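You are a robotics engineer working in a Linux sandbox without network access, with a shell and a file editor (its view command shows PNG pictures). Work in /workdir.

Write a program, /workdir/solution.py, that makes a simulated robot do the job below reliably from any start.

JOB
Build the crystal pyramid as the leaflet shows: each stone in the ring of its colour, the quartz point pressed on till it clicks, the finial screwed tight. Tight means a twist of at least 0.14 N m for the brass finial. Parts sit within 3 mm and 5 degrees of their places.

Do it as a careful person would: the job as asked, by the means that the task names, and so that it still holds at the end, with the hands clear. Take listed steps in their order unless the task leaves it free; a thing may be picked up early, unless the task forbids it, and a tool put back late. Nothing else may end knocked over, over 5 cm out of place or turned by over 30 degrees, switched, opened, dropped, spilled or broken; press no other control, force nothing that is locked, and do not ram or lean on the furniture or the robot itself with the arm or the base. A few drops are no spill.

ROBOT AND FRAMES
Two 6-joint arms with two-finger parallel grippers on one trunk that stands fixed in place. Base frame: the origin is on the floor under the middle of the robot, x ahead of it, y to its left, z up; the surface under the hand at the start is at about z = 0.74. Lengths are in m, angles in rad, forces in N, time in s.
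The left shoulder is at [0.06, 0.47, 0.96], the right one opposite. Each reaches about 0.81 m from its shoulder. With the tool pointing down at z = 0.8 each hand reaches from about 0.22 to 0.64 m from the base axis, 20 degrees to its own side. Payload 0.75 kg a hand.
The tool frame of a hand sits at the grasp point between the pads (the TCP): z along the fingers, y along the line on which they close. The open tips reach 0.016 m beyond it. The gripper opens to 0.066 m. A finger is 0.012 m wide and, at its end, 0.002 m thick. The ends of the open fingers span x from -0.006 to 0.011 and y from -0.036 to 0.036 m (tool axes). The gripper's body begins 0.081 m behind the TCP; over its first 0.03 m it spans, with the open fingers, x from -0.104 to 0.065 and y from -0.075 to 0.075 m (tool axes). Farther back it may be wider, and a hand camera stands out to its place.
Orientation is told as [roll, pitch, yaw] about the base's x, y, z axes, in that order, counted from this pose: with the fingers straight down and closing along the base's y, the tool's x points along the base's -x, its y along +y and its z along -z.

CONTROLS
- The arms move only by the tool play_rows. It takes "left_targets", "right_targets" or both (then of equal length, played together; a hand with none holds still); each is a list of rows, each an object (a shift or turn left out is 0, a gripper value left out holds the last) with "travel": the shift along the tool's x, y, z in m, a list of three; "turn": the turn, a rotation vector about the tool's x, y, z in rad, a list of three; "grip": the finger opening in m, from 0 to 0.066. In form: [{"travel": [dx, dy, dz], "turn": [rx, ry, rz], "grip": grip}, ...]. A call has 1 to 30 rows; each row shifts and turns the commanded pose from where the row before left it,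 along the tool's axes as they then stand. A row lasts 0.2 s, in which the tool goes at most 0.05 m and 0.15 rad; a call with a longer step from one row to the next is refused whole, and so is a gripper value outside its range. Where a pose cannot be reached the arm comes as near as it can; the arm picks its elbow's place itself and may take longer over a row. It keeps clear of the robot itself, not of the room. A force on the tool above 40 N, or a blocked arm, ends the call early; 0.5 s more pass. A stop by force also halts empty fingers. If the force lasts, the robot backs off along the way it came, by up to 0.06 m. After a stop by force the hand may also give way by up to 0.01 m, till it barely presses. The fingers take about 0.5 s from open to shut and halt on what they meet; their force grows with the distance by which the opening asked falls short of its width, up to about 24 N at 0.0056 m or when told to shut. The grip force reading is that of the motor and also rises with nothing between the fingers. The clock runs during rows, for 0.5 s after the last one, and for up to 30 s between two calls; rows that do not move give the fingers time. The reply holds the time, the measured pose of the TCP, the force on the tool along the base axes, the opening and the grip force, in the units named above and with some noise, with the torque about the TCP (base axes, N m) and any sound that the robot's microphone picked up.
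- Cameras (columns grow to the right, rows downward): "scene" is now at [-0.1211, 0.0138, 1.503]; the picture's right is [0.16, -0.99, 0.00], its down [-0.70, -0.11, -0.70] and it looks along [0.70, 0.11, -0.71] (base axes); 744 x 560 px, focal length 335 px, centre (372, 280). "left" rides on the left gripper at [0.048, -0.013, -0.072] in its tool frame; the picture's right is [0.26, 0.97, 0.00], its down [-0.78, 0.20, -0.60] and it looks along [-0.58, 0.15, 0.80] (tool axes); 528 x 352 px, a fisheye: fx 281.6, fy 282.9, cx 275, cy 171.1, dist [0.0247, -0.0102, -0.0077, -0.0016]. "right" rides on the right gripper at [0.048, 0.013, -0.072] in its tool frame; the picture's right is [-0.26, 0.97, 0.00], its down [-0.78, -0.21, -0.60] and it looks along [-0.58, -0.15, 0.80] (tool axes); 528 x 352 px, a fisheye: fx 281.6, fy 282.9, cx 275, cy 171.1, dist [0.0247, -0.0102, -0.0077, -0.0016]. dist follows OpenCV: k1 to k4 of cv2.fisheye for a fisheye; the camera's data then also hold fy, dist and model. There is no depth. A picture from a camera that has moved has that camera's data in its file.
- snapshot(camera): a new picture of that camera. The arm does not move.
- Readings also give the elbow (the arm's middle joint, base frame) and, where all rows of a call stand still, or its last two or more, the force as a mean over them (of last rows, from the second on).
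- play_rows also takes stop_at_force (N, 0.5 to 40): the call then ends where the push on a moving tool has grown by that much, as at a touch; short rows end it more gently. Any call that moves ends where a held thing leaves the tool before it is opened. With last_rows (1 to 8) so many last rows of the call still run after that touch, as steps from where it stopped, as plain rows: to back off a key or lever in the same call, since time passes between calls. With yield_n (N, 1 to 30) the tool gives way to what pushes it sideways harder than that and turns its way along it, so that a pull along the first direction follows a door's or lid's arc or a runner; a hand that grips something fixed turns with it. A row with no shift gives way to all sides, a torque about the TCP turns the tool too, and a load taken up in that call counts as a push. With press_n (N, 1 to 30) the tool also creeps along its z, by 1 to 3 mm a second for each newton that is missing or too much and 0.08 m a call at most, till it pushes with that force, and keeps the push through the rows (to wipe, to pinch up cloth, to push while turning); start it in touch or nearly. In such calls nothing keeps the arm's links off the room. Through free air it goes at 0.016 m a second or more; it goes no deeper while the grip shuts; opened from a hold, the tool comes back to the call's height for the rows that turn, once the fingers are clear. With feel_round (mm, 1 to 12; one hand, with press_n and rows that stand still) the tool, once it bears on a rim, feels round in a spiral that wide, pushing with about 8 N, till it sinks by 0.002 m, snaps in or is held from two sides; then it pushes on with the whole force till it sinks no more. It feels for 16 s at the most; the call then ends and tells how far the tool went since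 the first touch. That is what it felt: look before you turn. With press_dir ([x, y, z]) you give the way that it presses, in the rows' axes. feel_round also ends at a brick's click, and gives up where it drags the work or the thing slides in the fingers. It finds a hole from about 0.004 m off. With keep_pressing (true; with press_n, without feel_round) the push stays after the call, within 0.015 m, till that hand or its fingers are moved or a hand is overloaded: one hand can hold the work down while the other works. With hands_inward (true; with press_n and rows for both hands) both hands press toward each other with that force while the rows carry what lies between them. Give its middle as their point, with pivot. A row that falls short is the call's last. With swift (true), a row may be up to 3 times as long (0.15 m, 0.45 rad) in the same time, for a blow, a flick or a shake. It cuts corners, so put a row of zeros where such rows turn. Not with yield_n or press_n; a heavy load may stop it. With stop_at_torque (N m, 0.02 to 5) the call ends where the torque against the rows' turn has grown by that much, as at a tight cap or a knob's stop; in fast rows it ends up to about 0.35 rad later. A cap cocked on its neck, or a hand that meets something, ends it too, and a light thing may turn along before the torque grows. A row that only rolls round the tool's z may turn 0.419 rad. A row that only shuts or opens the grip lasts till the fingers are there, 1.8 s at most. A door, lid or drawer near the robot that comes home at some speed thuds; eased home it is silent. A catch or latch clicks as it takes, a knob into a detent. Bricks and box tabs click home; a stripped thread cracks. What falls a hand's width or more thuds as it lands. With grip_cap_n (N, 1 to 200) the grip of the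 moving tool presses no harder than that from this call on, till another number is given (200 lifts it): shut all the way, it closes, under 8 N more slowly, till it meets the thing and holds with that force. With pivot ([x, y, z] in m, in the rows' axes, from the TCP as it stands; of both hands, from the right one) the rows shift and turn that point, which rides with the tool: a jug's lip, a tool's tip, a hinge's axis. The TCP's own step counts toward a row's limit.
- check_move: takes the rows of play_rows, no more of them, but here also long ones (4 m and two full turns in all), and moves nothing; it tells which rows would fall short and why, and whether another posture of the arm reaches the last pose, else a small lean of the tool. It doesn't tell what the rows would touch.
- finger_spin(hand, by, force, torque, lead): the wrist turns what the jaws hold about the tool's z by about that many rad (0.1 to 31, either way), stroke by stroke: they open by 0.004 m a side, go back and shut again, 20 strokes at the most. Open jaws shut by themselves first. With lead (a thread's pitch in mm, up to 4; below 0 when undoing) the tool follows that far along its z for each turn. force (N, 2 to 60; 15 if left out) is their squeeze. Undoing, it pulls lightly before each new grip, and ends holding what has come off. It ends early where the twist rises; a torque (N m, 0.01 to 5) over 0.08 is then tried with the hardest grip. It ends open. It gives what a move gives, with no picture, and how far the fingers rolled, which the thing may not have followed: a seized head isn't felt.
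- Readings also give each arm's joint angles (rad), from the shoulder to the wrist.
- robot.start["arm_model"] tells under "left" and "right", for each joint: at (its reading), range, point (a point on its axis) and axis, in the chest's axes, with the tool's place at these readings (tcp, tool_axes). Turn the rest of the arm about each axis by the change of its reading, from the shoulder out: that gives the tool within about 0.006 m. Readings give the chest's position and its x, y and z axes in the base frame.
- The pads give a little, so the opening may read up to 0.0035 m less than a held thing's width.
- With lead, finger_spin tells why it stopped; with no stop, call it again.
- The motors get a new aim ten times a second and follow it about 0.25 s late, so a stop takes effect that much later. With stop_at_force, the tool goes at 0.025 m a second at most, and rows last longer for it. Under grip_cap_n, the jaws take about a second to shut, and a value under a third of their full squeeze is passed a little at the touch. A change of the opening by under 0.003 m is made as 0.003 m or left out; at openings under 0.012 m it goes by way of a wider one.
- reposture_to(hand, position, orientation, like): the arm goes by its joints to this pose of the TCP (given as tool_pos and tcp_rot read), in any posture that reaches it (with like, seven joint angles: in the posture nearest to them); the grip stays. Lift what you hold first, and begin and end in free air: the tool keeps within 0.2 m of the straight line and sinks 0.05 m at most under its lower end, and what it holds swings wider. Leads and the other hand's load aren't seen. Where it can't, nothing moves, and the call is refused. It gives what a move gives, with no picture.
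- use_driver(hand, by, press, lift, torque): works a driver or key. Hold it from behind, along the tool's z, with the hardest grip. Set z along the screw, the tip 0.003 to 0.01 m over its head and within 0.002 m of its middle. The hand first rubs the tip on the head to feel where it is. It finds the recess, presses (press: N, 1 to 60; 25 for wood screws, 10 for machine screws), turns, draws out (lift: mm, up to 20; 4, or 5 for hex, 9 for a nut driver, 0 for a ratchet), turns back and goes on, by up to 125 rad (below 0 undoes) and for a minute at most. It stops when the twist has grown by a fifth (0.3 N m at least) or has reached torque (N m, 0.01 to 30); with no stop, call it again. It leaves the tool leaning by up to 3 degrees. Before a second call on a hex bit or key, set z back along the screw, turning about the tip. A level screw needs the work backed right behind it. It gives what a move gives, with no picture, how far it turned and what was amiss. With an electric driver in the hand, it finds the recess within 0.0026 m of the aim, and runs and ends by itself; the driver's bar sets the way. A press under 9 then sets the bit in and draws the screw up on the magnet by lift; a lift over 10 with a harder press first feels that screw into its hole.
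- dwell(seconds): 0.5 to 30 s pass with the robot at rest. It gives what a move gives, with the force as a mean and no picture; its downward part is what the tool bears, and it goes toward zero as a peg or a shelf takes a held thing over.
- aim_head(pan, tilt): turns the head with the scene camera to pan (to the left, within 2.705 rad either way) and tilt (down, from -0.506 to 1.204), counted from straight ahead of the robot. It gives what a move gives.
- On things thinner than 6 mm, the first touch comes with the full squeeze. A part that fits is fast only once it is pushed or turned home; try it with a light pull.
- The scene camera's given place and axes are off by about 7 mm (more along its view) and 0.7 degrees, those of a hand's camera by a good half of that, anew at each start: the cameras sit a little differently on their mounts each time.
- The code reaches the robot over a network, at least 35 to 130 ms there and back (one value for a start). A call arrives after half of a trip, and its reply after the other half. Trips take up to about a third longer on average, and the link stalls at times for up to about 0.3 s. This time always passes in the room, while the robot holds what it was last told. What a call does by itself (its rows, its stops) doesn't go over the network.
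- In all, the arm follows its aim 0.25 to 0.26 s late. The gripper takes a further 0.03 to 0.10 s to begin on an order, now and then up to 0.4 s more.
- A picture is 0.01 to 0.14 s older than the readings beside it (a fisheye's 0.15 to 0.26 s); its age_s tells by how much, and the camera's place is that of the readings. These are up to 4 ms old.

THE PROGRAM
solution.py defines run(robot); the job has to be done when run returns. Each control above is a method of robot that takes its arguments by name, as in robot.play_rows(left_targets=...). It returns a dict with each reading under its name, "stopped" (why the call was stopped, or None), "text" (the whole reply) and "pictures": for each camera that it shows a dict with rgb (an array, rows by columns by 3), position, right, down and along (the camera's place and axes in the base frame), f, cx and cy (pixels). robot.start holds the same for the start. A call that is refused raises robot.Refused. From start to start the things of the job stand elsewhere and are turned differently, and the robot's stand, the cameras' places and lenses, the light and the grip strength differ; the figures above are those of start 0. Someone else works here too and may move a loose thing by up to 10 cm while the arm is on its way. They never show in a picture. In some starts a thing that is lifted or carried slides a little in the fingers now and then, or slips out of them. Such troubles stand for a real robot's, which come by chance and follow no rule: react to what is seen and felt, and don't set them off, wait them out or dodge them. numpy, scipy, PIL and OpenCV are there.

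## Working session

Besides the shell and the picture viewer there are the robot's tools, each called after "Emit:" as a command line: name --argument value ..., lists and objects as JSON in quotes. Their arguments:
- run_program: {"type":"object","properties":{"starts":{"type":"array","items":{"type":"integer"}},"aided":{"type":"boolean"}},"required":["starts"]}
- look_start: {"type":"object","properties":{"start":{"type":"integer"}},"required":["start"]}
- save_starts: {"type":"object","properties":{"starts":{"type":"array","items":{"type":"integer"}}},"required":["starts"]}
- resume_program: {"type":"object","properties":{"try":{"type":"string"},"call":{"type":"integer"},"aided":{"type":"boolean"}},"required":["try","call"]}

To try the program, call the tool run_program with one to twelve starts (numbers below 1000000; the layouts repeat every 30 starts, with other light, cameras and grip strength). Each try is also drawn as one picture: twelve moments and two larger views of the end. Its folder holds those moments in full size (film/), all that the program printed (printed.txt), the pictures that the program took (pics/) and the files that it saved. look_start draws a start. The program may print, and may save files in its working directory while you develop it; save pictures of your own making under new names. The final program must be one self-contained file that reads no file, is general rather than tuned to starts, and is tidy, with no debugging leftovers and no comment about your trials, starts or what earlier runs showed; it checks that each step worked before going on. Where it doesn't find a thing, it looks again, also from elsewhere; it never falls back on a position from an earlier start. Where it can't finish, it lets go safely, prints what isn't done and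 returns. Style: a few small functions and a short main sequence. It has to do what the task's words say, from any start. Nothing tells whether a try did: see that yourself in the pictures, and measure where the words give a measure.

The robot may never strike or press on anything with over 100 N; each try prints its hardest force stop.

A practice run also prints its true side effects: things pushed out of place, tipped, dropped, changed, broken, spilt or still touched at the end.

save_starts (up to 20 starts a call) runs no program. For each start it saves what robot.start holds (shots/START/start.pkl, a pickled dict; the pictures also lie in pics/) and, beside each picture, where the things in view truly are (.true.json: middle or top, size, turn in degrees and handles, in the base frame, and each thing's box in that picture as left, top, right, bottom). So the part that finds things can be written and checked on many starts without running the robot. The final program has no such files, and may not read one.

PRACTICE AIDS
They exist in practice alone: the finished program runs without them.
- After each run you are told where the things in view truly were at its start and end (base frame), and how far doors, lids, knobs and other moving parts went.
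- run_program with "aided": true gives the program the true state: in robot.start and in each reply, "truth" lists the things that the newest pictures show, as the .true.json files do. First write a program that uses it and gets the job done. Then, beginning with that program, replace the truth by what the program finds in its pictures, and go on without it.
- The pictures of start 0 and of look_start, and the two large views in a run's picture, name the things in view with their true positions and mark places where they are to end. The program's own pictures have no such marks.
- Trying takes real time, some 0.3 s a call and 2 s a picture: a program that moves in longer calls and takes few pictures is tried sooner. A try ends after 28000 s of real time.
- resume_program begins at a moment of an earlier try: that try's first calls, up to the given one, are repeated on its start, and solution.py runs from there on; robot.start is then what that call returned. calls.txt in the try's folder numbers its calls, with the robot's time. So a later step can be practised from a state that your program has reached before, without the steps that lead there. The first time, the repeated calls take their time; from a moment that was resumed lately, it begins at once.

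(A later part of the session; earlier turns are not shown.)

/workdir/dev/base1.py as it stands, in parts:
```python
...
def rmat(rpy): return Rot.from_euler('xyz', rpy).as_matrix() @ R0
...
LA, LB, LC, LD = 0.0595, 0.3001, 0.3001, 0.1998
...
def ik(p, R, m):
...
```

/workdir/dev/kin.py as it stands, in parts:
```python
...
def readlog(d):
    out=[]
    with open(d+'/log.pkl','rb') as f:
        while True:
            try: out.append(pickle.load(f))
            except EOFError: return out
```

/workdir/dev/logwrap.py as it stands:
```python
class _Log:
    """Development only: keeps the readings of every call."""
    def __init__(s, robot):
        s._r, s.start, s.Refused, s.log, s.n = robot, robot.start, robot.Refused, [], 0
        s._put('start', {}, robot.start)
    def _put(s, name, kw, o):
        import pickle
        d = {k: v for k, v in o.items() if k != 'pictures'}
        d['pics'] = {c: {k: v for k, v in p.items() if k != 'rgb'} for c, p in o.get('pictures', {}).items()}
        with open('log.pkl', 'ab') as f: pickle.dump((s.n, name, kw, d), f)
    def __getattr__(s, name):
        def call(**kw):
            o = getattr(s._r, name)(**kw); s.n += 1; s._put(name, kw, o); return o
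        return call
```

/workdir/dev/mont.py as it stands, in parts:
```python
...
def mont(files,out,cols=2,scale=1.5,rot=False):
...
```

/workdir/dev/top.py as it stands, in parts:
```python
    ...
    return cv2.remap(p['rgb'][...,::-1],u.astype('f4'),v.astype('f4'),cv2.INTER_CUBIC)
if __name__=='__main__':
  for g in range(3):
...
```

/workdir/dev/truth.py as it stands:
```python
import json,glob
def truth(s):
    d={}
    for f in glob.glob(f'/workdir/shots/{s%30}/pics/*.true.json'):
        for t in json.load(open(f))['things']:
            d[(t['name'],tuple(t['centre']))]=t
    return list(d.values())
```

Emit:
run_program --starts '[7,22,25]' --aided true

```text
start 7: the program ran to its end; ended at 91 s after 95 calls; force stops 0; side effects: none; picture: runs/006_start7/film.png
truly, at the start (base frame, m): walnut plinth middle [0.392, 0.057, 0.753], turned -92.0 degrees; tall copper post middle [0.482, 0.365, 0.803], turned -90.0 degrees; tall copper post middle [0.482, 0.325, 0.803], turned -90.0 degrees; tall copper post middle [0.482, 0.285, 0.803], turned -90.0 degrees; tall copper post middle [0.482, 0.245, 0.803], turned -90.0 degrees; short copper post middle [0.438, 0.345, 0.778], turned -90.0 degrees; short copper post middle [0.438, 0.305, 0.778], turned -90.0 degrees; short copper post middle [0.438, 0.265, 0.778], turned -90.0 degrees; short copper post middle [0.438, 0.225, 0.778], turned -90.0 degrees; brass spindle middle [0.482, 0.205, 0.776], turned -90.0 degrees; black spiral disc middle [0.215, 0.173, 0.745], turned 24.0 degrees; copper coil middle [0.396, 0.233, 0.752], turned -96.0 degrees; purple stone middle [0.552, 0.064, 0.755], turned 78.0 degrees; green stone middle [0.541, 0.244, 0.755], turned 164.0 degrees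; blue stone middle [0.292, 0.266, 0.755], turned -77.0 degrees; pink stone middle [0.406, 0.464, 0.755], turned -128.0 degrees
truly, at the end (base frame, m): walnut plinth middle [0.392, 0.057, 0.753], turned -92.0 degrees; tall copper post middle [0.482, 0.365, 0.803], turned -90.0 degrees; tall copper post middle [0.482, 0.325, 0.803], turned -90.0 degrees; tall copper post middle [0.482, 0.285, 0.803], turned -90.0 degrees; tall copper post middle [0.482, 0.245, 0.803], turned -90.0 degrees; short copper post middle [0.438, 0.345, 0.778], turned -90.0 degrees; short copper post middle [0.438, 0.305, 0.778], turned -90.0 degrees; short copper post middle [0.438, 0.265, 0.778], turned -90.0 degrees; short copper post middle [0.438, 0.225, 0.778], turned -90.0 degrees; brass spindle middle [0.482, 0.205, 0.776], turned -90.0 degrees; black spiral disc middle [0.215, 0.173, 0.745], turned 24.0 degrees; copper coil middle [0.396, 0.233, 0.752], turned -96.0 degrees; purple stone middle [0.552, 0.064, 0.755], turned 78.0 degrees; green stone middle [0.541, 0.244, 0.755], turned 164.0 degrees; blue stone middle [0.292, 0.266, 0.755], turned -77.0 degrees; pink stone middle [0.406, 0.464, 0.755], turned -128.0 degrees
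0.28 0.42 1.05] [ 0.     0.    -0.223] got [ 0.001  -0.0006  0.0004] [-0.001 -0.005  0.002] None t 63.8 F [2.7, -1.2, 1.2] 0.066
right cmd [0.3378 0.0456 0.8791] [ 0.    -0.18   1.077] got [ 0.0004 -0.0013  0.0013] [-0.002 -0.002 -0.004] None t 67.2 F [-4.0, -5.6, -1.8] 0.066
right cmd [0.3432 0.0278 0.8677] [-0.236 -0.263  1.799] got [-0.0009  0.0001 -0.011 ] [-0.019  0.008 -0.   ] None t 69.2 F [2.2, 7.2, -1.2] 0.066
right cmd [ 0.3173 -0.0091  0.9022] [ 0.    -0.493  1.062] got [ 0.0024 -0.0009 -0.0086] [-0.013  0.006 -0.004] None t 71.2 F [3.1, 5.5, -1.4] 0.066
right cmd [0.3444 0.0324 0.8549] [ 0.12  -0.225  0.562] got [-0.0013 -0.0004  0.0016] [ 0.003 -0.006  0.005] None t 73.0 F [-2.7, -4.9, -0.9] 0.066
right cmd [0.3442 0.0146 0.8451] [ 0.   -0.22  1.04] got [-0.0008  0.0014 -0.0049] [-0.006  0.003 -0.   ] None t 74.6 F [0.5, 1.1, -0.2] 0.066
right cmd [0.3868 0.0186 0.9277] [ 0.068 -0.204  0.659] got [-0.0012 -0.0014  0.002 ] [-0.002 -0.001  0.002] None t 76.0 F [-3.5, -5.5, -1.4] 0.066
right cmd [0.3398 0.02   0.9289] [ 0.105 -0.103  0.642] got [ 0.0004  0.0014 -0.012 ] [-0.016  0.003  0.001] None t 77.0 F [3.7, 6.6, -0.7] 0.066
right cmd [0.3868 0.0186 0.9277] [ 0.068 -0.204  0.659] got [-0.0001 -0.0022  0.0001] [-0.009  0.006 -0.006] None t 78.1 F [-3.5, -5.7, -1.1] 0.066
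right cmd [0.4335 0.0133 0.9281] [ 0.016 -0.3    0.686] got [-0.     -0.0015  0.001 ] [-0.004  0.01  -0.006] None t 79.1 F [-4.4, -6.0, -1.7] 0.066
right cmd [0.3868 0.0186 0.9277] [ 0.068 -0.204  0.659] got [ 0.0003  0.0001 -0.0137] [-0.019  0.009  0.004] None t 80.3 F [2.8, 5.0, -0.7] 0.066
right cmd [0.3425 0.0492 0.8415] [ 0.    -0.314  1.072] got [0.0015 0.0015 0.006 ] [ 0.004 -0.007 -0.007] None t 81.9 F [0.3, 1.6, 1.0] 0.066
right cmd [ 0.3405 -0.0246  0.9106] [-0.021 -0.37   1.068] got [ 0.001   0.0006 -0.0077] [-0.016  0.009 -0.003] None t 83.3 F [2.3, 5.2, -0.4] 0.066
right cmd [0.3426 0.0233 0.8511] [ 0.    -0.336  1.051] got [-0.0005 -0.0026  0.0011] [-0.003 -0.003  0.002] None t 84.5 F [-2.9, -5.0, 0.3] 0.066
right cmd [ 0.3779 -0.0276  0.8551] [-0.091 -0.093  1.725] got [-0.0017  0.0002  0.0014] [ 0.003  0.002 -0.   ] None t 86.5 F [-3.6, -4.8, -0.3] 0.066
right cmd [ 0.3779 -0.0276  0.9351] [-0.091 -0.093  1.725] got [-0.0019 -0.0013 -0.015 ] [-0.021  0.02  -0.001] None t 87.7 F [0.0, 0.1, -2.5] 0.066
right cmd [ 0.28 -0.42  1.05] [0.    0.    0.223] got [ 0.0005  0.0002 -0.0016] [ 0.017 -0.     0.002] None t 90.9 F [2.6, 0.9, 1.6] 0.066
real 148.87450695037842

start 22: the program ran to its end; ended at 97 s after 95 calls; force stops 0; side effects: none; picture: runs/006_start22/film.png
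truly, at the start (base frame, m): walnut plinth middle [0.386, 0.011, 0.753], turned -92.0 degrees; tall copper post middle [0.482, 0.365, 0.803], turned -90.0 degrees; tall copper post middle [0.482, 0.325, 0.803], turned -90.0 degrees; tall copper post middle [0.482, 0.285, 0.803], turned -90.0 degrees; tall copper post middle [0.482, 0.245, 0.803], turned -90.0 degrees; short copper post middle [0.438, 0.345, 0.778], turned -90.0 degrees; short copper post middle [0.438, 0.305, 0.778], turned -90.0 degrees; short copper post middle [0.438, 0.265, 0.778], turned -90.0 degrees; short copper post middle [0.438, 0.225, 0.778], turned -90.0 degrees; brass spindle middle [0.482, 0.205, 0.776], turned -90.0 degrees; black spiral disc middle [0.218, 0.148, 0.745], turned 43.0 degrees; copper coil middle [0.363, 0.213, 0.752], turned 36.0 degrees; purple stone middle [0.26, 0.276, 0.755], turned 126.0 degrees; green stone middle [0.541, 0.201, 0.755], turned 169.0 degrees; blue stone middle [0.54, 0.131, 0.755], turned -10.0 degrees; pink stone middle [0.547, 0.061, 0.755], turned -23.0 degrees
truly, at the end (base frame, m): walnut plinth middle [0.386, 0.011, 0.753], turned -92.0 degrees; tall copper post middle [0.482, 0.365, 0.803], turned -90.0 degrees; tall copper post middle [0.482, 0.325, 0.803], turned -90.0 degrees; tall copper post middle [0.482, 0.285, 0.803], turned -90.0 degrees; tall copper post middle [0.482, 0.245, 0.803], turned -90.0 degrees; short copper post middle [0.438, 0.345, 0.778], turned -90.0 degrees; short copper post middle [0.438, 0.305, 0.778], turned -90.0 degrees; short copper post middle [0.438, 0.265, 0.778], turned -90.0 degrees; short copper post middle [0.438, 0.225, 0.778], turned -90.0 degrees; brass spindle middle [0.482, 0.205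, 0.776], turned -90.0 degrees; black spiral disc middle [0.218, 0.148, 0.745], turned 43.0 degrees; copper coil middle [0.363, 0.213, 0.752], turned 36.0 degrees; purple stone middle [0.26, 0.276, 0.755], turned 126.0 degrees; green stone middle [0.541, 0.201, 0.755], turned 169.0 degrees; blue stone middle [0.54, 0.131, 0.755], turned -10.0 degrees; pink stone middle [0.547, 0.061, 0.755], turned -23.0 degrees
  0.    -0.223] got [-0.0025 -0.0008 -0.0019] [-0.007  0.009  0.006] None t 68.5 F [-0.4, -0.4, -1.0] 0.066
right cmd [0.3942 0.0151 0.8252] [0.    0.019 0.967] got [0.0029 0.0033 0.0076] [ 0.011 -0.008 -0.002] None t 72.0 F [-2.0, -4.3, -0.3] 0.066
right cmd [ 0.3245 -0.0182  0.9188] [ 0.254 -0.288  0.301] got [ 0.0004  0.0009 -0.0069] [-0.011  0.008  0.003] None t 74.1 F [3.3, 5.2, -0.6] 0.066
right cmd [ 0.3364 -0.054   0.9372] [ 0.    -0.     0.984] got [-0.0019 -0.0001  0.002 ] [ 0.004 -0.003 -0.001] None t 76.1 F [-3.0, -4.3, -1.0] 0.066
right cmd [ 0.3541 -0.0632  0.8807] [-0.302 -0.289  1.776] got [-0.0001  0.0009 -0.0062] [-0.009  0.005 -0.001] None t 78.3 F [3.3, 4.1, -0.4] 0.066
right cmd [ 0.3372 -0.0204  0.9207] [-0.    -0.434  1.018] got [-0.001  -0.0027 -0.0078] [-0.013  0.005  0.004] None t 80.4 F [0.7, 0.6, -1.7] 0.066
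right cmd [ 0.3893 -0.0447  0.8542] [-0.063 -0.125  1.381] got [-0.0021  0.0003  0.002 ] [ 0.005  0.001 -0.002] None t 82.0 F [-2.8, -4.3, 0.2] 0.066
right cmd [ 0.3438 -0.0441  0.8564] [ 0.028 -0.076  1.341] got [ 0.0003  0.0009 -0.0077] [-0.007  0.005  0.008] None t 83.0 F [2.8, 4.4, -2.1] 0.066
right cmd [ 0.3893 -0.0447  0.8542] [-0.063 -0.125  1.381] got [-0.0021 -0.0015  0.0024] [ 0.001  0.009 -0.005] None t 84.2 F [-3.5, -3.3, 0.6] 0.066
right cmd [ 0.4346 -0.0486  0.8535] [-0.16  -0.16   1.427] got [-0.0031 -0.0001  0.0026] [-0.003  0.009 -0.005] None t 85.2 F [-2.4, -4.9, 0.1] 0.066
right cmd [ 0.3893 -0.0447  0.8542] [-0.063 -0.125  1.381] got [-0.0011  0.002  -0.0086] [-0.009  0.007  0.006] None t 86.4 F [3.6, 5.7, -0.9] 0.066
right cmd [ 0.387  -0.0138  0.9084] [ 0.    -0.091  0.949] got [ 0.     -0.0011  0.003 ] [ 0.004 -0.003  0.004] None t 88.0 F [-3.5, -5.3, -0.6] 0.066
right cmd [0.3689 0.0213 0.905 ] [ 0.025 -0.072  0.672] got [ 0.0001 -0.0007  0.0027] [-0.003 -0.001  0.002] None t 89.4 F [-1.8, -2.6, -0.4] 0.066
right cmd [0.3268 0.0026 0.8322] [ 0.    -0.073  1.057] got [ 0.001  0.    -0.012] [-0.018  0.008  0.001] None t 90.8 F [3.4, 7.0, -1.4] 0.066
right cmd [ 0.3092 -0.0365  0.9505] [-0.02   0.046  0.648] got [-0.0025  0.0006 -0.0132] [-0.024  0.006  0.003] None t 92.5 F [1.6, 1.0, -2.2] 0.066
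right cmd [ 0.3092 -0.0365  1.0305] [-0.02   0.046  0.648] got [-0.0019  0.0007 -0.0075] [-0.016  0.004  0.001] None t 93.9 F [-2.2, -1.5, -2.0] 0.066
right cmd [ 0.28 -0.42  1.05] [0.    0.    0.223] got [ 0.0008 -0.0007 -0.0018] [ 0.017 -0.    -0.003] None t 96.7 F [2.7, -0.1, 0.7] 0.066
real 155.793949842453

start 25: the program ran to its end; ended at 95 s after 95 calls; force stops 0; side effects: none; picture: runs/006_start25/film.png
truly, at the start (base frame, m): walnut plinth middle [0.41, 0.039, 0.753], turned -4.0 degrees; tall copper post middle [0.532, 0.365, 0.803], turned -90.0 degrees; tall copper post middle [0.532, 0.325, 0.803], turned -90.0 degrees; tall copper post middle [0.532, 0.285, 0.803], turned -90.0 degrees; tall copper post middle [0.532, 0.245, 0.803], turned -90.0 degrees; short copper post middle [0.488, 0.345, 0.778], turned -90.0 degrees; short copper post middle [0.488, 0.305, 0.778], turned -90.0 degrees; short copper post middle [0.488, 0.265, 0.778], turned -90.0 degrees; short copper post middle [0.488, 0.225, 0.778], turned -90.0 degrees; brass spindle middle [0.532, 0.205, 0.776], turned -90.0 degrees; black spiral disc middle [0.333, 0.243, 0.745], turned -91.0 degrees; copper coil middle [0.409, -0.103, 0.752], turned -159.0 degrees; purple stone middle [0.437, 0.173, 0.755], turned -122.0 degrees; green stone middle [0.399, 0.295, 0.755], turned 125.0 degrees; blue stone middle [0.359, 0.362, 0.755], turned 171.0 degrees; pink stone middle [0.22, -0.082, 0.755], turned 150.0 degrees
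truly, at the end (base frame, m): walnut plinth middle [0.41, 0.039, 0.753], turned -4.0 degrees; tall copper post middle [0.532, 0.365, 0.803], turned -90.0 degrees; tall copper post middle [0.532, 0.325, 0.803], turned -90.0 degrees; tall copper post middle [0.532, 0.285, 0.803], turned -90.0 degrees; tall copper post middle [0.532, 0.245, 0.803], turned -90.0 degrees; short copper post middle [0.488, 0.345, 0.778], turned -90.0 degrees; short copper post middle [0.488, 0.305, 0.778], turned -90.0 degrees; short copper post middle [0.488, 0.265, 0.778], turned -90.0 degrees; short copper post middle [0.488, 0.225, 0.778], turned -90.0 degrees; brass spindle middle [0.532, 0.205, 0.776], turned -90.0 degrees; black spiral disc middle [0.333, 0.243, 0.745], turned -91.0 degrees; copper coil middle [0.409, -0.103, 0.752], turned -159.0 degrees; purple stone middle [0.437, 0.173, 0.755], turned -122.0 degrees; green stone middle [0.399, 0.295, 0.755], turned 125.0 degrees; blue stone middle [0.359, 0.362, 0.755], turned 171.0 degrees; pink stone middle [0.22, -0.082, 0.755], turned 150.0 degrees
 0.     0.    -0.223] got [ 0.0038 -0.0011 -0.0011] [-0.014 -0.007  0.003] None t 64.9 F [2.0, -0.6, 1.3] 0.066
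right cmd [ 0.3451 -0.0099  0.906 ] [ 0.    -0.199  1.016] got [-0.0006  0.0008  0.0021] [ 0.    -0.    -0.005] None t 67.9 F [-2.5, -4.4, -0.5] 0.066
right cmd [0.3662 0.0263 0.9309] [ 0.308 -0.125 -0.179] got [ 0.0011 -0.0015  0.0005] [-0.001 -0.001 -0.003] None t 70.7 F [-2.6, -4.5, -0.5] 0.066
right cmd [ 0.3866 -0.0506  0.9417] [ 0.    -0.213  0.909] got [-0.0001  0.0013 -0.0094] [-0.006  0.012 -0.006] None t 73.4 F [3.8, 4.7, -0.5] 0.066
right cmd [ 0.3737 -0.0518  0.8826] [-0.048 -0.477  1.031] got [-0.0012  0.0006 -0.0094] [-0.014  0.009  0.001] None t 74.8 F [2.9, 3.7, -0.5] 0.066
right cmd [ 0.3994 -0.0197  0.9068] [-0.    -0.146  0.925] got [-0.0024 -0.0009  0.0008] [0.002 0.001 0.   ] None t 76.3 F [-2.6, -4.5, -0.4] 0.066
right cmd [ 0.3624 -0.0589  0.9254] [ 0.002 -0.047  0.896] got [-0.0016 -0.0004 -0.0101] [-0.009  0.009  0.   ] None t 77.5 F [3.5, 3.6, -0.6] 0.066
right cmd [ 0.3172 -0.0598  0.9278] [0.055 0.039 0.875] got [-0.0001  0.0001 -0.0084] [-0.008  0.003  0.003] None t 78.5 F [4.1, 4.8, -1.2] 0.066
right cmd [ 0.3624 -0.0589  0.9254] [ 0.002 -0.047  0.896] got [-0.0019 -0.0035 -0.0003] [ 0.003  0.004 -0.006] None t 79.7 F [-2.7, -3.6, -0.1] 0.066
right cmd [ 0.4079 -0.0616  0.9245] [-0.062 -0.126  0.925] got [-0.0035 -0.0028  0.0003] [ 0.002  0.009 -0.009] None t 80.8 F [-3.2, -2.3, -0.2] 0.066
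right cmd [ 0.3624 -0.0589  0.9254] [ 0.002 -0.047  0.896] got [ 0.0033  0.0026 -0.0085] [-0.009  0.004  0.003] None t 82.0 F [3.2, 5.2, 0.4] 0.066
right cmd [0.3904 0.0127 0.8285] [ 0.    -0.394  0.971] got [ 0.004  -0.0001  0.0045] [ 0.002  0.004 -0.004] None t 83.6 F [-0.2, -0.3, 0.5] 0.066
right cmd [0.3675 0.0085 0.828 ] [-0.271 -0.14   2.105] got [ 0.0026 -0.0003 -0.002 ] [-0.001  0.004 -0.007] None t 86.2 F [-1.1, -1.3, 0.2] 0.066
right cmd [ 0.3509 -0.0069  0.8911] [ 0.    -0.255  1.01 ] got [ 0.0014 -0.0007 -0.0111] [-0.011  0.008 -0.001] None t 88.9 F [2.1, 3.2, -1.6] 0.066
right cmd [0.39   0.0205 0.9399] [-0.017 -0.221  1.054] got [-0.0006 -0.0004  0.0022] [ 0.002  0.002 -0.005] None t 90.1 F [-3.7, -5.9, 0.0] 0.066
right cmd [0.39   0.0205 1.0199] [-0.017 -0.221  1.054] got [0.0007 0.0005 0.0036] [ 0.003  0.001 -0.005] None t 91.6 F [-0.9, -2.0, -0.2] 0.066
right cmd [ 0.28 -0.42  1.05] [0.    0.    0.223] got [-0.0004  0.0019 -0.0037] [ 0.015 -0.002  0.001] None t 94.9 F [3.0, 0.4, 1.1] 0.066
real 153.15256786346436
```

```bash
cd /workdir; ls runs; tail -n1 runs/*/printed.txt | cut -c1-100
```

```text
002_start1
004_start0
005_start13
006_start22
006_start25
006_start7
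==> runs/004_start0/printed.txt <==
left cmd [0.28 0.11 0.8 ] [0. 0. 0.] got [-0.0035  0.0032  0.0011] [ 0.007 -0.002 -0.005] None [] t 

==> runs/005_start13/printed.txt <==
real 90.05564045906067

==> runs/006_start22/printed.txt <==
real 155.793949842453

==> runs/006_start25/printed.txt <==
real 153.15256786346436

==> runs/006_start7/printed.txt <==
real 148.87450695037842
```

```bash
cd /workdir
cat > dev/vis0.py <<'E'
import numpy as np, cv2, json, pickle, glob
from scipy.spatial.transform import Rotation as Rot
def rotv(v): return cv2.Rodrigues(np.asarray(v, float))[0]
def loadpic(f):
    f = f[:-4] if f.endswith('.png') else f
    p = json.load(open(f + '.json')); p['rgb'] = cv2.imread(f + '.png')[..., ::-1].copy(); return p
class Lens:
    def __init__(s, p):
        s.f = np.array([p['f'], p.get('fy', p['f'])]); s.c = np.array([p['cx'], p['cy']]); s.k = p.get('dist')
    def project(s, X):
        if s.k is None: return s.c + s.f * X[..., :2] / np.maximum(X[..., 2:], 1e-3)
        r = np.maximum(np.hypot(X[..., 0], X[..., 1]), 1e-9); t = np.minimum(np.arctan2(r, X[..., 2]), 1.35); t2 = t * t; k = s.k
        return s.c + s.f * X[..., :2] * (t * (1 + t2 * (k[0] + t2 * (k[1] + t2 * (k[2] + t2 * k[3])))) / r)[..., None]
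    def ray(s, uv):
        d = (np.asarray(uv, float) - s.c) / s.f; r = np.maximum(np.linalg.norm(d, axis=-1), 1e-9)
        if s.k is None: t = np.arctan(r)
        else:
            t = r.copy(); k = s.k
            for _ in range(8):
                t2 = t * t; t = np.minimum(r / (1 + t2 * (k[0] + t2 * (k[1] + t2 * (k[2] + t2 * k[3])))), 1.35)
        return np.concatenate([d * (np.sin(t) / r)[..., None], np.cos(t)[..., None]], -1)
def campose(p): return np.array(p['position']), Rot.from_matrix(np.array([p['right'], p['down'], p['along']]).T).as_matrix()
def sample(img, uv):
    sh = uv.shape[:-1]; u = uv.reshape(-1, 2).astype(np.float32); n = len(u); w = 1024
    pad = np.zeros((-(-n // w) * w, 2), np.float32); pad[:n] = u
    o = cv2.remap(img, pad.reshape(-1, w, 2), None, cv2.INTER_LINEAR, borderMode=cv2.BORDER_REPLICATE)
    return o.reshape((-1,) + img.shape[2:])[:n].reshape(sh + img.shape[2:])
def rectify(p, c, z, half, res, pose=None):
    t, R = pose or campose(p); g = np.arange(half, -half, -res)
    X, Y = np.meshgrid(c[0] + g, c[1] + g, indexing='ij')
    return sample(p['rgb'], Lens(p).project((np.stack([X, Y, np.full_like(X, z)], -1) - t) @ R))
E
cat > /tmp/a.py <<'E'
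import sys; sys.path.insert(0,'dev')
from vis0 import *; from mont import mont
fs=sorted(glob.glob('runs/006_start7/pics/*_left.png'))
ims=[]
p=loadpic(sorted(glob.glob('runs/006_start7/pics/*_scene.png'))[1]); ims.append(rectify(p,[0.392,0.057],0.766,0.14,0.0007)[...,::-1])
for f in fs[1:12]:
    ims.append(rectify(loadpic(f),[0.392,0.057],0.766,0.14,0.0007)[...,::-1])
mont(ims,'/tmp/a.png',4,1)
E
python3 /tmp/a.py
```

```text
(no output)
```

View /tmp/a.png

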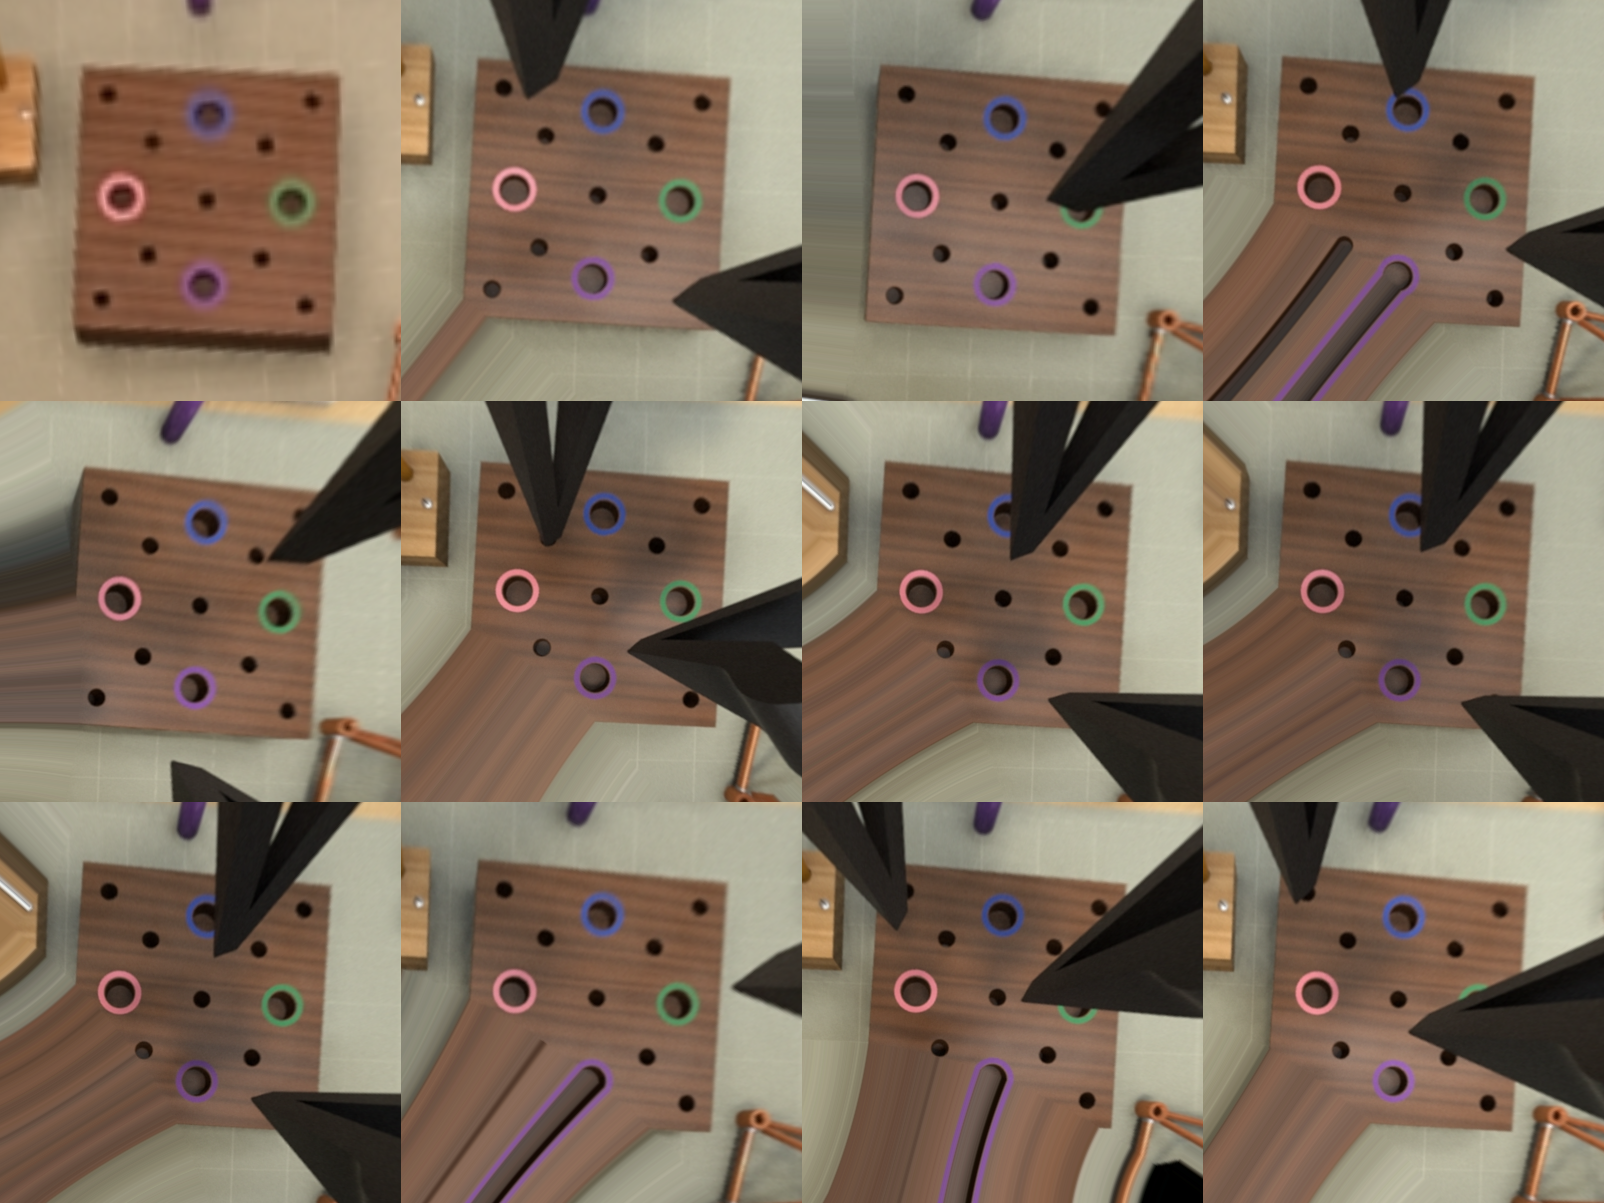

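```bash
cd /workdir; cat > dev/ba_plinth.py <<'E'
import sys; sys.path.insert(0,'/workdir/dev')
from vis0 import *; from kin import readlog
from truth import truth
def model(G):
    half,co,inn,rd,ro,ri,rh,rc,zr=G
    P=[];T=[];K=[]
    def circ(x,y,r,n,k,z=0):
        a=np.arange(n)*2*np.pi/n+0.1
        P.append(np.c_[x+r*np.cos(a),y+r*np.sin(a),np.full(n,z)]);T.append(np.c_[-np.sin(a),np.cos(a),0*a]);K.append(np.full(n,k))
    circ(0,0,rc,16,0)
    for i in range(4):
        c,s=[(1,0),(0,1),(-1,0),(0,-1)][i]
        circ(co*(c-s),co*(c+s),rh,16,1);circ(inn*(c-s),inn*(c+s),rh,16,2);circ(rd*c,rd*s,ro,24,3,zr);circ(rd*c,rd*s,ri,20,4,zr)
        u=np.linspace(-.95,.95,24)*half
        P.append(np.c_[half*c-u*s,half*s+u*c,0*u]);T.append(np.tile([-s,c,0.],(24,1)));K.append(np.full(24,5))
    return np.concatenate(P),np.concatenate(T),np.concatenate(K)
def fingermask(rgb):
    g=cv2.GaussianBlur(rgb,(0,0),1.5).astype(float); ch=(g.max(2)-g.min(2))/(g.max(2)+10)
    m=((g.max(2)<75)&(ch<0.3)|(g.max(2)<35)).astype('u1'); m=cv2.morphologyEx(m,cv2.MORPH_OPEN,np.ones((3,3)))
    n,l,st,_=cv2.connectedComponentsWithStats(m)
    m=np.isin(l,[i for i in range(1,n) if st[i,4]>3000]).astype('u1')
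    return cv2.dilate(m,np.ones((13,13)))
def edges(img,uv,nr,rad):
    s=np.arange(-rad-1,rad+1.01,0.5)
    pr=sample(img,uv[:,None]+nr[:,None]*s[None,:,None])
    g=np.linalg.norm(pr[:,2:]-pr[:,:-2],axis=2); s=s[1:-1]
    w=g*np.exp(-0.5*(s/(rad*0.9))**2); w[:,1:-1]*=(g[:,1:-1]>=g[:,2:])&(g[:,1:-1]>=g[:,:-2]); w[:,0]=w[:,-1]=0
    k=np.clip(w.argmax(1),1,len(s)-2); i=np.arange(len(k)); a,b,c=g[i,k-1],g[i,k],g[i,k+1]
    return s[k]+0.25*(a-c)/np.minimum(a-2*b+c,-1e-6),b*(w.max(1)>0)
def fit(p,G,t,R):
    L=Lens(p); img=cv2.GaussianBlur(p['rgb'].astype('f4'),(0,0),0.7); fm=fingermask(p['rgb']); P,T,K=model(G)
    def proj(t,R):
        X=(P-t)@R; uv=L.project(X); d=L.project(X+1e-4*T@R)-uv; d/=np.linalg.norm(d,axis=1)[:,None]
        ok=(uv>6).all(1)&(uv<[521,345]).all(1); ok[ok]=fm[uv[ok,1].astype(int),uv[ok,0].astype(int)]==0
        return X,uv,np.c_[d[:,1],-d[:,0]],ok
    # coarse
    gx=cv2.Sobel(img,-1,1,0)/8; gy=cv2.Sobel(img,-1,0,1)/8
    ch=[cv2.GaussianBlur(cv2.dilate(np.minimum(np.linalg.norm(gx*np.cos(a)+gy*np.sin(a),axis=2),12)*(fm==0),np.ones((3,3))),(0,0),1.5).astype('f4') for a in np.arange(8)*np.pi/8]
    W=45; ch=[np.pad(c,W) for c in ch]; best=(0,)
    for roll in np.arange(-.06,.061,.02):
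        R1=R@rotv([0,0,roll]); X,uv,nr,ok=proj(t,R1); S=0
        for (u,v),k in zip(np.round(uv[ok]).astype(int),np.round(np.arctan2(nr[ok,1],nr[ok,0])*8/np.pi).astype(int)%8): S=S+ch[k][v:v+2*W+1,u:u+2*W+1]
        j=np.unravel_index(S.argmax(),S.shape)
        if S.max()/ok.sum()>best[0]: best=(S.max()/ok.sum(),R1,uv[ok].mean(0),np.array([j[1]-W,j[0]-W]))
    _,R,m,d=best; R=R@rotv(np.cross(L.ray(m+d),L.ray(m)))
    for rad in [7,7,5,4,3,2,2]:
        X,uv,nr,ok=proj(t,R); d,g=edges(img,uv,nr,rad); ok&=g>6
        J=np.stack([((L.project(X+1e-5*e)-uv)*nr).sum(1)/1e-5 for e in np.eye(3)],1); J=np.c_[-J,np.cross(J,X)]
        x=np.zeros(6)
        for _ in range(5):
            r=d-J@x; w=ok/(1+(r/(0.15*rad))**2); x=np.linalg.solve(J.T@(J*w[:,None])+np.diag([1e3]*3+[1e2]*3),J.T@(w*d))
        t=t+R@x[:3]; R=R@rotv(x[3:])
    JG=[]
    for i in range(len(G)):
        G2=np.array(G);G2[i]+=1e-5; JG.append(((L.project((model(G2)[0]-t)@R)-L.project((P-t)@R))*nr).sum(1)/1e-5)
    return t,R,dict(J=J,JG=np.array(JG).T,r=r,w=w,ok=ok,K=K,uv=uv+nr*d[:,None],H=J.T@(J*w[:,None]))
if __name__=='__main__':
    G=np.array([.092,.072,.04,.06,.0155,.0105,.0065,.0065,0]); D=[]
    for d in sorted(glob.glob('runs/006_*')):
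        pl=[t for t in truth(int(d.split('start')[1])) if 'plinth' in t['name']][0]
        c=np.array(pl['centre'][:2]+[.766]); Rp=rotv([0,0,np.radians(pl['yaw'])])
        log=readlog(d); fs=sorted(f for f in glob.glob(d+'/pics/*.png') if 'scene' not in f and '/000_' not in f); k=0
        for n,name,kw,o in log:
            if name=='play_rows': last=o
            if name=='snapshot' and kw['camera']!='scene':
                p=loadpic(fs[k]); t,R=campose(p); D.append(dict(f=fs[k],run=d,side=kw['camera'],o=last,p=p,c=c,Rp=Rp,t=Rp.T@(t-c),R=Rp.T@R)); k+=1
    for it in range(2):
        A=np.zeros((9,9));b=np.zeros(9)
        for e in D:
            e['t'],e['R'],I=fit(e['p'],G,e['t'],e['R']); e['I']=I; e['q']=np.mean(np.abs(I['r'][I['ok']])<0.7)
            if e['q']<0.75: continue
            w=I['w'][:,None]; Z=I['JG']-I['J']@np.linalg.solve(I['H'],I['J'].T@(w*I['JG'])); A+=Z.T@(w*Z); b+=Z.T@(I['w']*I['r'])
        A[1,1]+=1e16; G=G+np.linalg.solve(A,b); print(np.round(G*1e3,2),np.round(np.percentile([e['q'] for e in D],[0,5,10,50]),2),np.median([np.median(np.abs(e['I']['r'][e['I']['ok']])) for e in D]))
    for k in range(6): print(k,np.median(np.concatenate([e['I']['r'][e['I']['ok']&(e['I']['K']==k)] for e in D])),np.median(np.abs(np.concatenate([e['I']['r'][e['I']['ok']&(e['I']['K']==k)] for e in D]))))
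    for e in D: e['p'].pop('rgb')
    pickle.dump(D,open('dev/ba.pkl','wb'))
E
time python3 dev/ba_plinth.py
```

```text
[91.91 72.   40.02 59.98 15.53 10.6   6.22  6.22  0.21] [0.71 0.77 0.79 0.86] 0.3019147396227298
[91.89 72.   40.02 59.99 15.54 10.65  6.14  6.15  0.26] [0.87 0.9  0.91 0.94] 0.1971136866915556
0 0.13714359922070732 0.18265913541512108
1 0.22223149635304196 0.2646011977809904
2 0.16727429006837508 0.22433263227394867
3 -0.043419564809479456 0.15925863915700872
4 -0.10283901919062266 0.280607073280319
5 0.02659926154424204 0.13530391420653903
real	0m33.295s
user	0m30.142s
sys	0m3.618s
```

```bash
cd /workdir; cat > /tmp/a.py <<'E'
import sys; sys.path.insert(0,'/workdir/dev')
from ba_plinth import *
import ba_plinth
D=pickle.load(open('dev/ba.pkl','rb'))
G=np.array([91.89,72.,40.02,59.99,15.54,10.65,6.14,6.15,0.26])*1e-3
for gam in [1,1.5,2.2]:
  for run in sorted({e['run'] for e in D}):
    rows=[]
    for e in D:
        if e['run']!=run or e['side']!='left': continue
        p=loadpic(e['f']); L=Lens(p); img=cv2.GaussianBlur((p['rgb'].astype('f4')/128)**gam*128,(0,0),0.7); P,T,K=model(G)
        X=(P-e['t'])@e['R']; uv=L.project(X); d=L.project(X+1e-4*T@e['R'])-uv; d/=np.linalg.norm(d,axis=1)[:,None]; nr=np.c_[d[:,1],-d[:,0]]
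        N=np.cross(T,[0,0,1]); sc=((L.project(X+1e-4*N@e['R'])-uv)*nr).sum(1)*10
        dd,g=edges(img,uv,nr,2); ok=e['I']['ok']&(g>4)
        rows.append(np.c_[K,dd*np.sign(sc),np.abs(sc)][ok])
    r=np.concatenate(rows); o=[]
    for ks,r0 in (((0,1,2),6.14),((3,),15.54),((4,),10.65),((5,),91.89)):
        m=np.isin(r[:,0],ks)&(np.abs(r[:,1])<1.2); a=np.polyfit(r[m,2],r[m,1],1); o.append('r=%.2f bias %.2fpx sd %.2f'%(r0+a[0],a[1],np.std(r[m,1])))
    print(gam,run[-7:],' | '.join(o))
E
python3 /tmp/a.py
cat > /tmp/b.py <<'E'
import sys; sys.path.insert(0,'/workdir/dev')
from base1 import *
from vis0 import campose, rotv
from scipy.optimize import least_squares
np.set_printoptions(precision=1,suppress=True,linewidth=200)
D=pickle.load(open('dev/ba.pkl','rb'))
for run in sorted({e['run'] for e in D}):
  for side in ['left','right']:
    E=[e for e in D if e['run']==run and e['side']==side]; m=1 if side=='left' else -1
    print(run,side)
    for e in E[:14 if side=='left' and run.endswith('22') else 2]:
        t,R=campose(e['p']); tt=e['Rp']@e['t']+e['c']; Rt=e['Rp']@e['R']
        p=np.array(e['o'][side+'_tool_pos']); Rr=rmat(e['o'][side+'_tcp_rot']); q=np.delete(e['o'][side+'_joint angles'],2)
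        Rtool=Rt@R.T@Rr; ptool=tt+Rt@R.T@(p-t)
        print((ptool-p)*1e3,np.degrees(Rot.from_matrix(Rtool@Rr.T).as_rotvec()),'dq mrad',(ik(ptool,Rtool,m)-q)*1e3,'q',np.round(q,2)*10, 'cam',Rr.T@(t-p)*1e3,np.degrees(Rot.from_matrix(Rr.T@R).as_rotvec()))
E
python3 /tmp/b.py
```

```text
1 start22 r=6.82 bias -0.92px sd 0.31 | r=15.10 bias 0.61px sd 0.29 | r=11.50 bias -0.96px sd 0.42 | r=91.77 bias 0.10px sd 0.33
1 start25 r=6.71 bias -0.69px sd 0.24 | r=15.17 bias 0.45px sd 0.23 | r=11.36 bias -0.70px sd 0.37 | r=91.90 bias -0.03px sd 0.32
1 _start7 r=6.74 bias -0.84px sd 0.27 | r=15.17 bias 0.52px sd 0.26 | r=11.38 bias -0.81px sd 0.40 | r=91.84 bias 0.04px sd 0.34
1.5 start22 r=6.76 bias -0.58px sd 0.28 | r=15.04 bias 0.59px sd 0.28 | r=11.45 bias -0.67px sd 0.36 | r=91.64 bias 0.29px sd 0.34
1.5 start25 r=6.66 bias -0.42px sd 0.23 | r=15.17 bias 0.37px sd 0.23 | r=11.36 bias -0.48px sd 0.33 | r=91.79 bias 0.13px sd 0.33
1.5 _start7 r=6.70 bias -0.52px sd 0.25 | r=15.12 bias 0.49px sd 0.26 | r=11.38 bias -0.57px sd 0.35 | r=91.66 bias 0.26px sd 0.35
2.2 start22 r=6.72 bias -0.27px sd 0.27 | r=14.97 bias 0.56px sd 0.28 | r=11.37 bias -0.32px sd 0.31 | r=91.49 bias 0.50px sd 0.38
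2.2 start25 r=6.62 bias -0.17px sd 0.23 | r=15.15 bias 0.29px sd 0.23 | r=11.41 bias -0.30px sd 0.30 | r=91.65 bias 0.32px sd 0.36
2.2 _start7 r=6.67 bias -0.23px sd 0.25 | r=15.04 bias 0.46px sd 0.27 | r=11.32 bias -0.24px sd 0.30 | r=91.50 bias 0.49px sd 0.38
runs/006_start22 left
[-6.5  8.9  3.8] [-0.4  1.7  2. ] dq mrad [ -6.4 -33.4  38.8  26.3   4.9  20.7] q [10.2  4.  15.  -0.1  9.7  0.1] cam [ 46.7 -12.6 -72.6] [-31.2 -23.9  72.5]
[-6.8  6.3  4.9] [-0.4  1.6  2.2] dq mrad [ -3.7 -29.4  33.2  27.1   5.5  21.2] q [ 9.5  5.8 15.  -0.1  8.8  2.4] cam [ 46.6 -13.4 -72.4] [-31.2 -23.9  72.5]
[-6.3  7.6  5.9] [-0.3  1.5  1.9] dq mrad [ -6.4 -33.7  39.4  23.2   2.8  21.6] q [10.3  5.9 12.7 -0.  12.3  0.1] cam [ 46.7 -12.8 -73.1] [-31.2 -23.9  72.5]
[-2.  11.4  3.2] [-0.5  1.7  2.2] dq mrad [-14.9 -32.   42.2  33.1  -2.1   7. ] q [ 9.8  5.9 15.3 -0.1  6.4 -7.3] cam [ 47.3 -12.  -72.2] [-31.1 -24.   72.6]
[-6.3  7.4  6.5] [-0.3  1.5  1.6] dq mrad [ -5.5 -53.2  78.9  24.2 -18.4  20.1] q [ 9.9  9.2  7.1 -0.1 15.2  0. ] cam [ 46.7 -13.  -72.9] [-31.2 -23.8  72.5]
[-5.8  2.7  7.1] [-0.2  1.7  1.7] dq mrad [ -4.3 -20.8  15.3  27.1  18.2  23.2] q [10.   8.1  8.8 -0.1 15.5  5.9] cam [ 47.  -13.7 -72.8] [-31.2 -23.9  72.5]
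[-6.5  3.5  7.2] [-0.1  1.7  1.7] dq mrad [ -4.3 -21.9  16.4  28.9  20.1  23.5] q [10.   7.8  9.  -0.1 15.5  6.1] cam [ 47.1 -13.4 -73.1] [-31.2 -24.   72.5]
[-5.8  3.1  7.3] [-0.2  1.7  1.7] dq mrad [ -5.3 -20.   15.3  29.7  18.6  20.8] q [10.   8.1  8.8 -0.1 15.5  6. ] cam [ 47.3 -13.7 -73. ] [-31.3 -24.   72.5]
[-5.5  8.5  4.1] [-0.2  1.6  2.2] dq mrad [ -6.  -29.9  34.3  24.1   7.8  23.1] q [10.6  4.5 16.5 -0.1  7.9  0.1] cam [ 46.6 -12.7 -72.5] [-31.2 -24.   72.5]
[-6.5  3.6  5. ] [-0.3  1.9  2. ] dq mrad [ -2.8 -19.6   9.5  26.   21.3  24.4] q [ 9.7  3.4 16.3 -0.1  9.8  7.2] cam [ 47.2 -14.1 -72.7] [-31.2 -23.9  72.5]
[-5.8  7.8  3.3] [-0.5  1.8  2.3] dq mrad [ -5.9 -27.7  34.2  28.8   3.8  17.6] q [ 9.4  4.8 17.  -0.1  6.2  0.1] cam [ 46.7 -12.9 -72.3] [-31.2 -23.8  72.5]
[-5.7  4.7  3.6] [-0.5  1.9  2.1] dq mrad [ -1.4 -22.1  20.4  25.1  12.8  24. ] q [ 9.6  4.5 17.1 -0.   5.5  6.4] cam [ 47.1 -13.9 -72.4] [-31.1 -24.   72.5]
[-6.2  7.4  4.4] [-0.4  1.7  2.2] dq mrad [ -5.7 -29.2  32.7  25.4   8.4  20.9] q [ 9.4  4.5 16.2 -0.   8.2  0.1] cam [ 46.5 -12.8 -72.4] [-31.1 -23.9  72.5]
[-5.   8.7  4.8] [-0.6  1.4  2.4] dq mrad [-11.6 -33.3  35.7  26.9   4.3  18.8] q [ 8.9  4.4 16.3 -0.1  9.2 -4.4] cam [ 46.8 -12.2 -72.4] [-31.1 -23.9  72.6]
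runs/006_start22 right
[-5.   2.   6.4] [4.4 3.1 0.8] dq mrad [-21.2 -72.5 123.2  88.4 -82.9 -41.1] q [ 9.7 11.   5.   0.  15.4  0. ] cam [ 48.8  12.5 -73.3] [-25.8 -33.4 100.8]
[-2.1  1.4  6.4] [ 3.3  2.4 -0.8] dq mrad [-18.8 -21.1  19.7  89.1 -25.7 -41.4] q [10.4  4.1 15.4  0.   8.2  7. ] cam [ 48.4  12.7 -73. ] [-25.8 -33.4 100.8]
runs/006_start25 left
[-4.4 -2.3  0.5] [-2.3  1.1 -0.5] dq mrad [ -9.3 -14.1  22.2  48.7 -24.1 -32. ] q [ 8.2  3.6 15.1 -0.  11.7  0.1] cam [ 47.4 -13.4 -72.8] [-31.3 -23.9  72.4]
[-6.2  0.8  0.3] [-2.7  1.1 -0.3] dq mrad [-13.4 -26.5  47.5  56.4 -37.4 -43.2] q [  7.6   5.4  14.6  -0.   10.7 -11.8] cam [ 47.4 -11.9 -72.5] [-31.2 -23.9  72.4]
runs/006_start25 right
[  3.1 -11.8  -1. ] [ 0.3  3.5 -2.9] dq mrad [-35.4 -11.6  21.   56.8  16.4   2.3] q [10.2  5.7 12.6 -0.  11.2  0.1] cam [ 48.3  12.6 -72.9] [-25.8 -33.4 100.8]
[  0.5 -11.7  -1.8] [ 0.4  3.5 -2.5] dq mrad [-28.6 -19.8  34.6  50.4  10.4   9.6] q [10.2  6.2 11.2  0.  10.7 11.8] cam [ 48.3  12.8 -72.9] [-25.7 -33.2 100.8]
runs/006_start7 left
[-7.2  2.8  5.6] [-1.7 -0.1  1.4] dq mrad [  1.6 -46.1  54.9  17.6 -36.3  25.3] q [ 9.4  4.7 13.  -0.1 14.4  0. ] cam [ 48.  -11.3 -73.1] [-31.1 -24.   72.4]
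[-2.3  4.6  5.1] [-1.9  0.1  1.4] dq mrad [-11.1 -39.1  42.   23.3 -30.5   6.9] q [ 9.5  3.7 15.4 -0.1 12.6 -9.7] cam [ 49.2 -12.  -72.9] [-31.1 -23.9  72.3]
runs/006_start7 right
[-6.  -1.2 -4.7] [ 2.3  0.9 -3.2] dq mrad [ -0.1 -36.6  88.3  22.8 -81.1  54.1] q [10.8  7.8  9.7 -0.  12.1  0. ] cam [ 48.3  12.5 -73.1] [-25.7 -33.4 100.7]
[-1.4 -2.8 -3.6] [ 2.4  1.3 -3.4] dq mrad [ -7.2 -18.7  54.3  28.9 -60.8  42.2] q [10.6  6.6 13.1 -0.   8.5 -7.1] cam [ 48.5  12.8 -72.6] [-25.6 -33.4 100.8]
```

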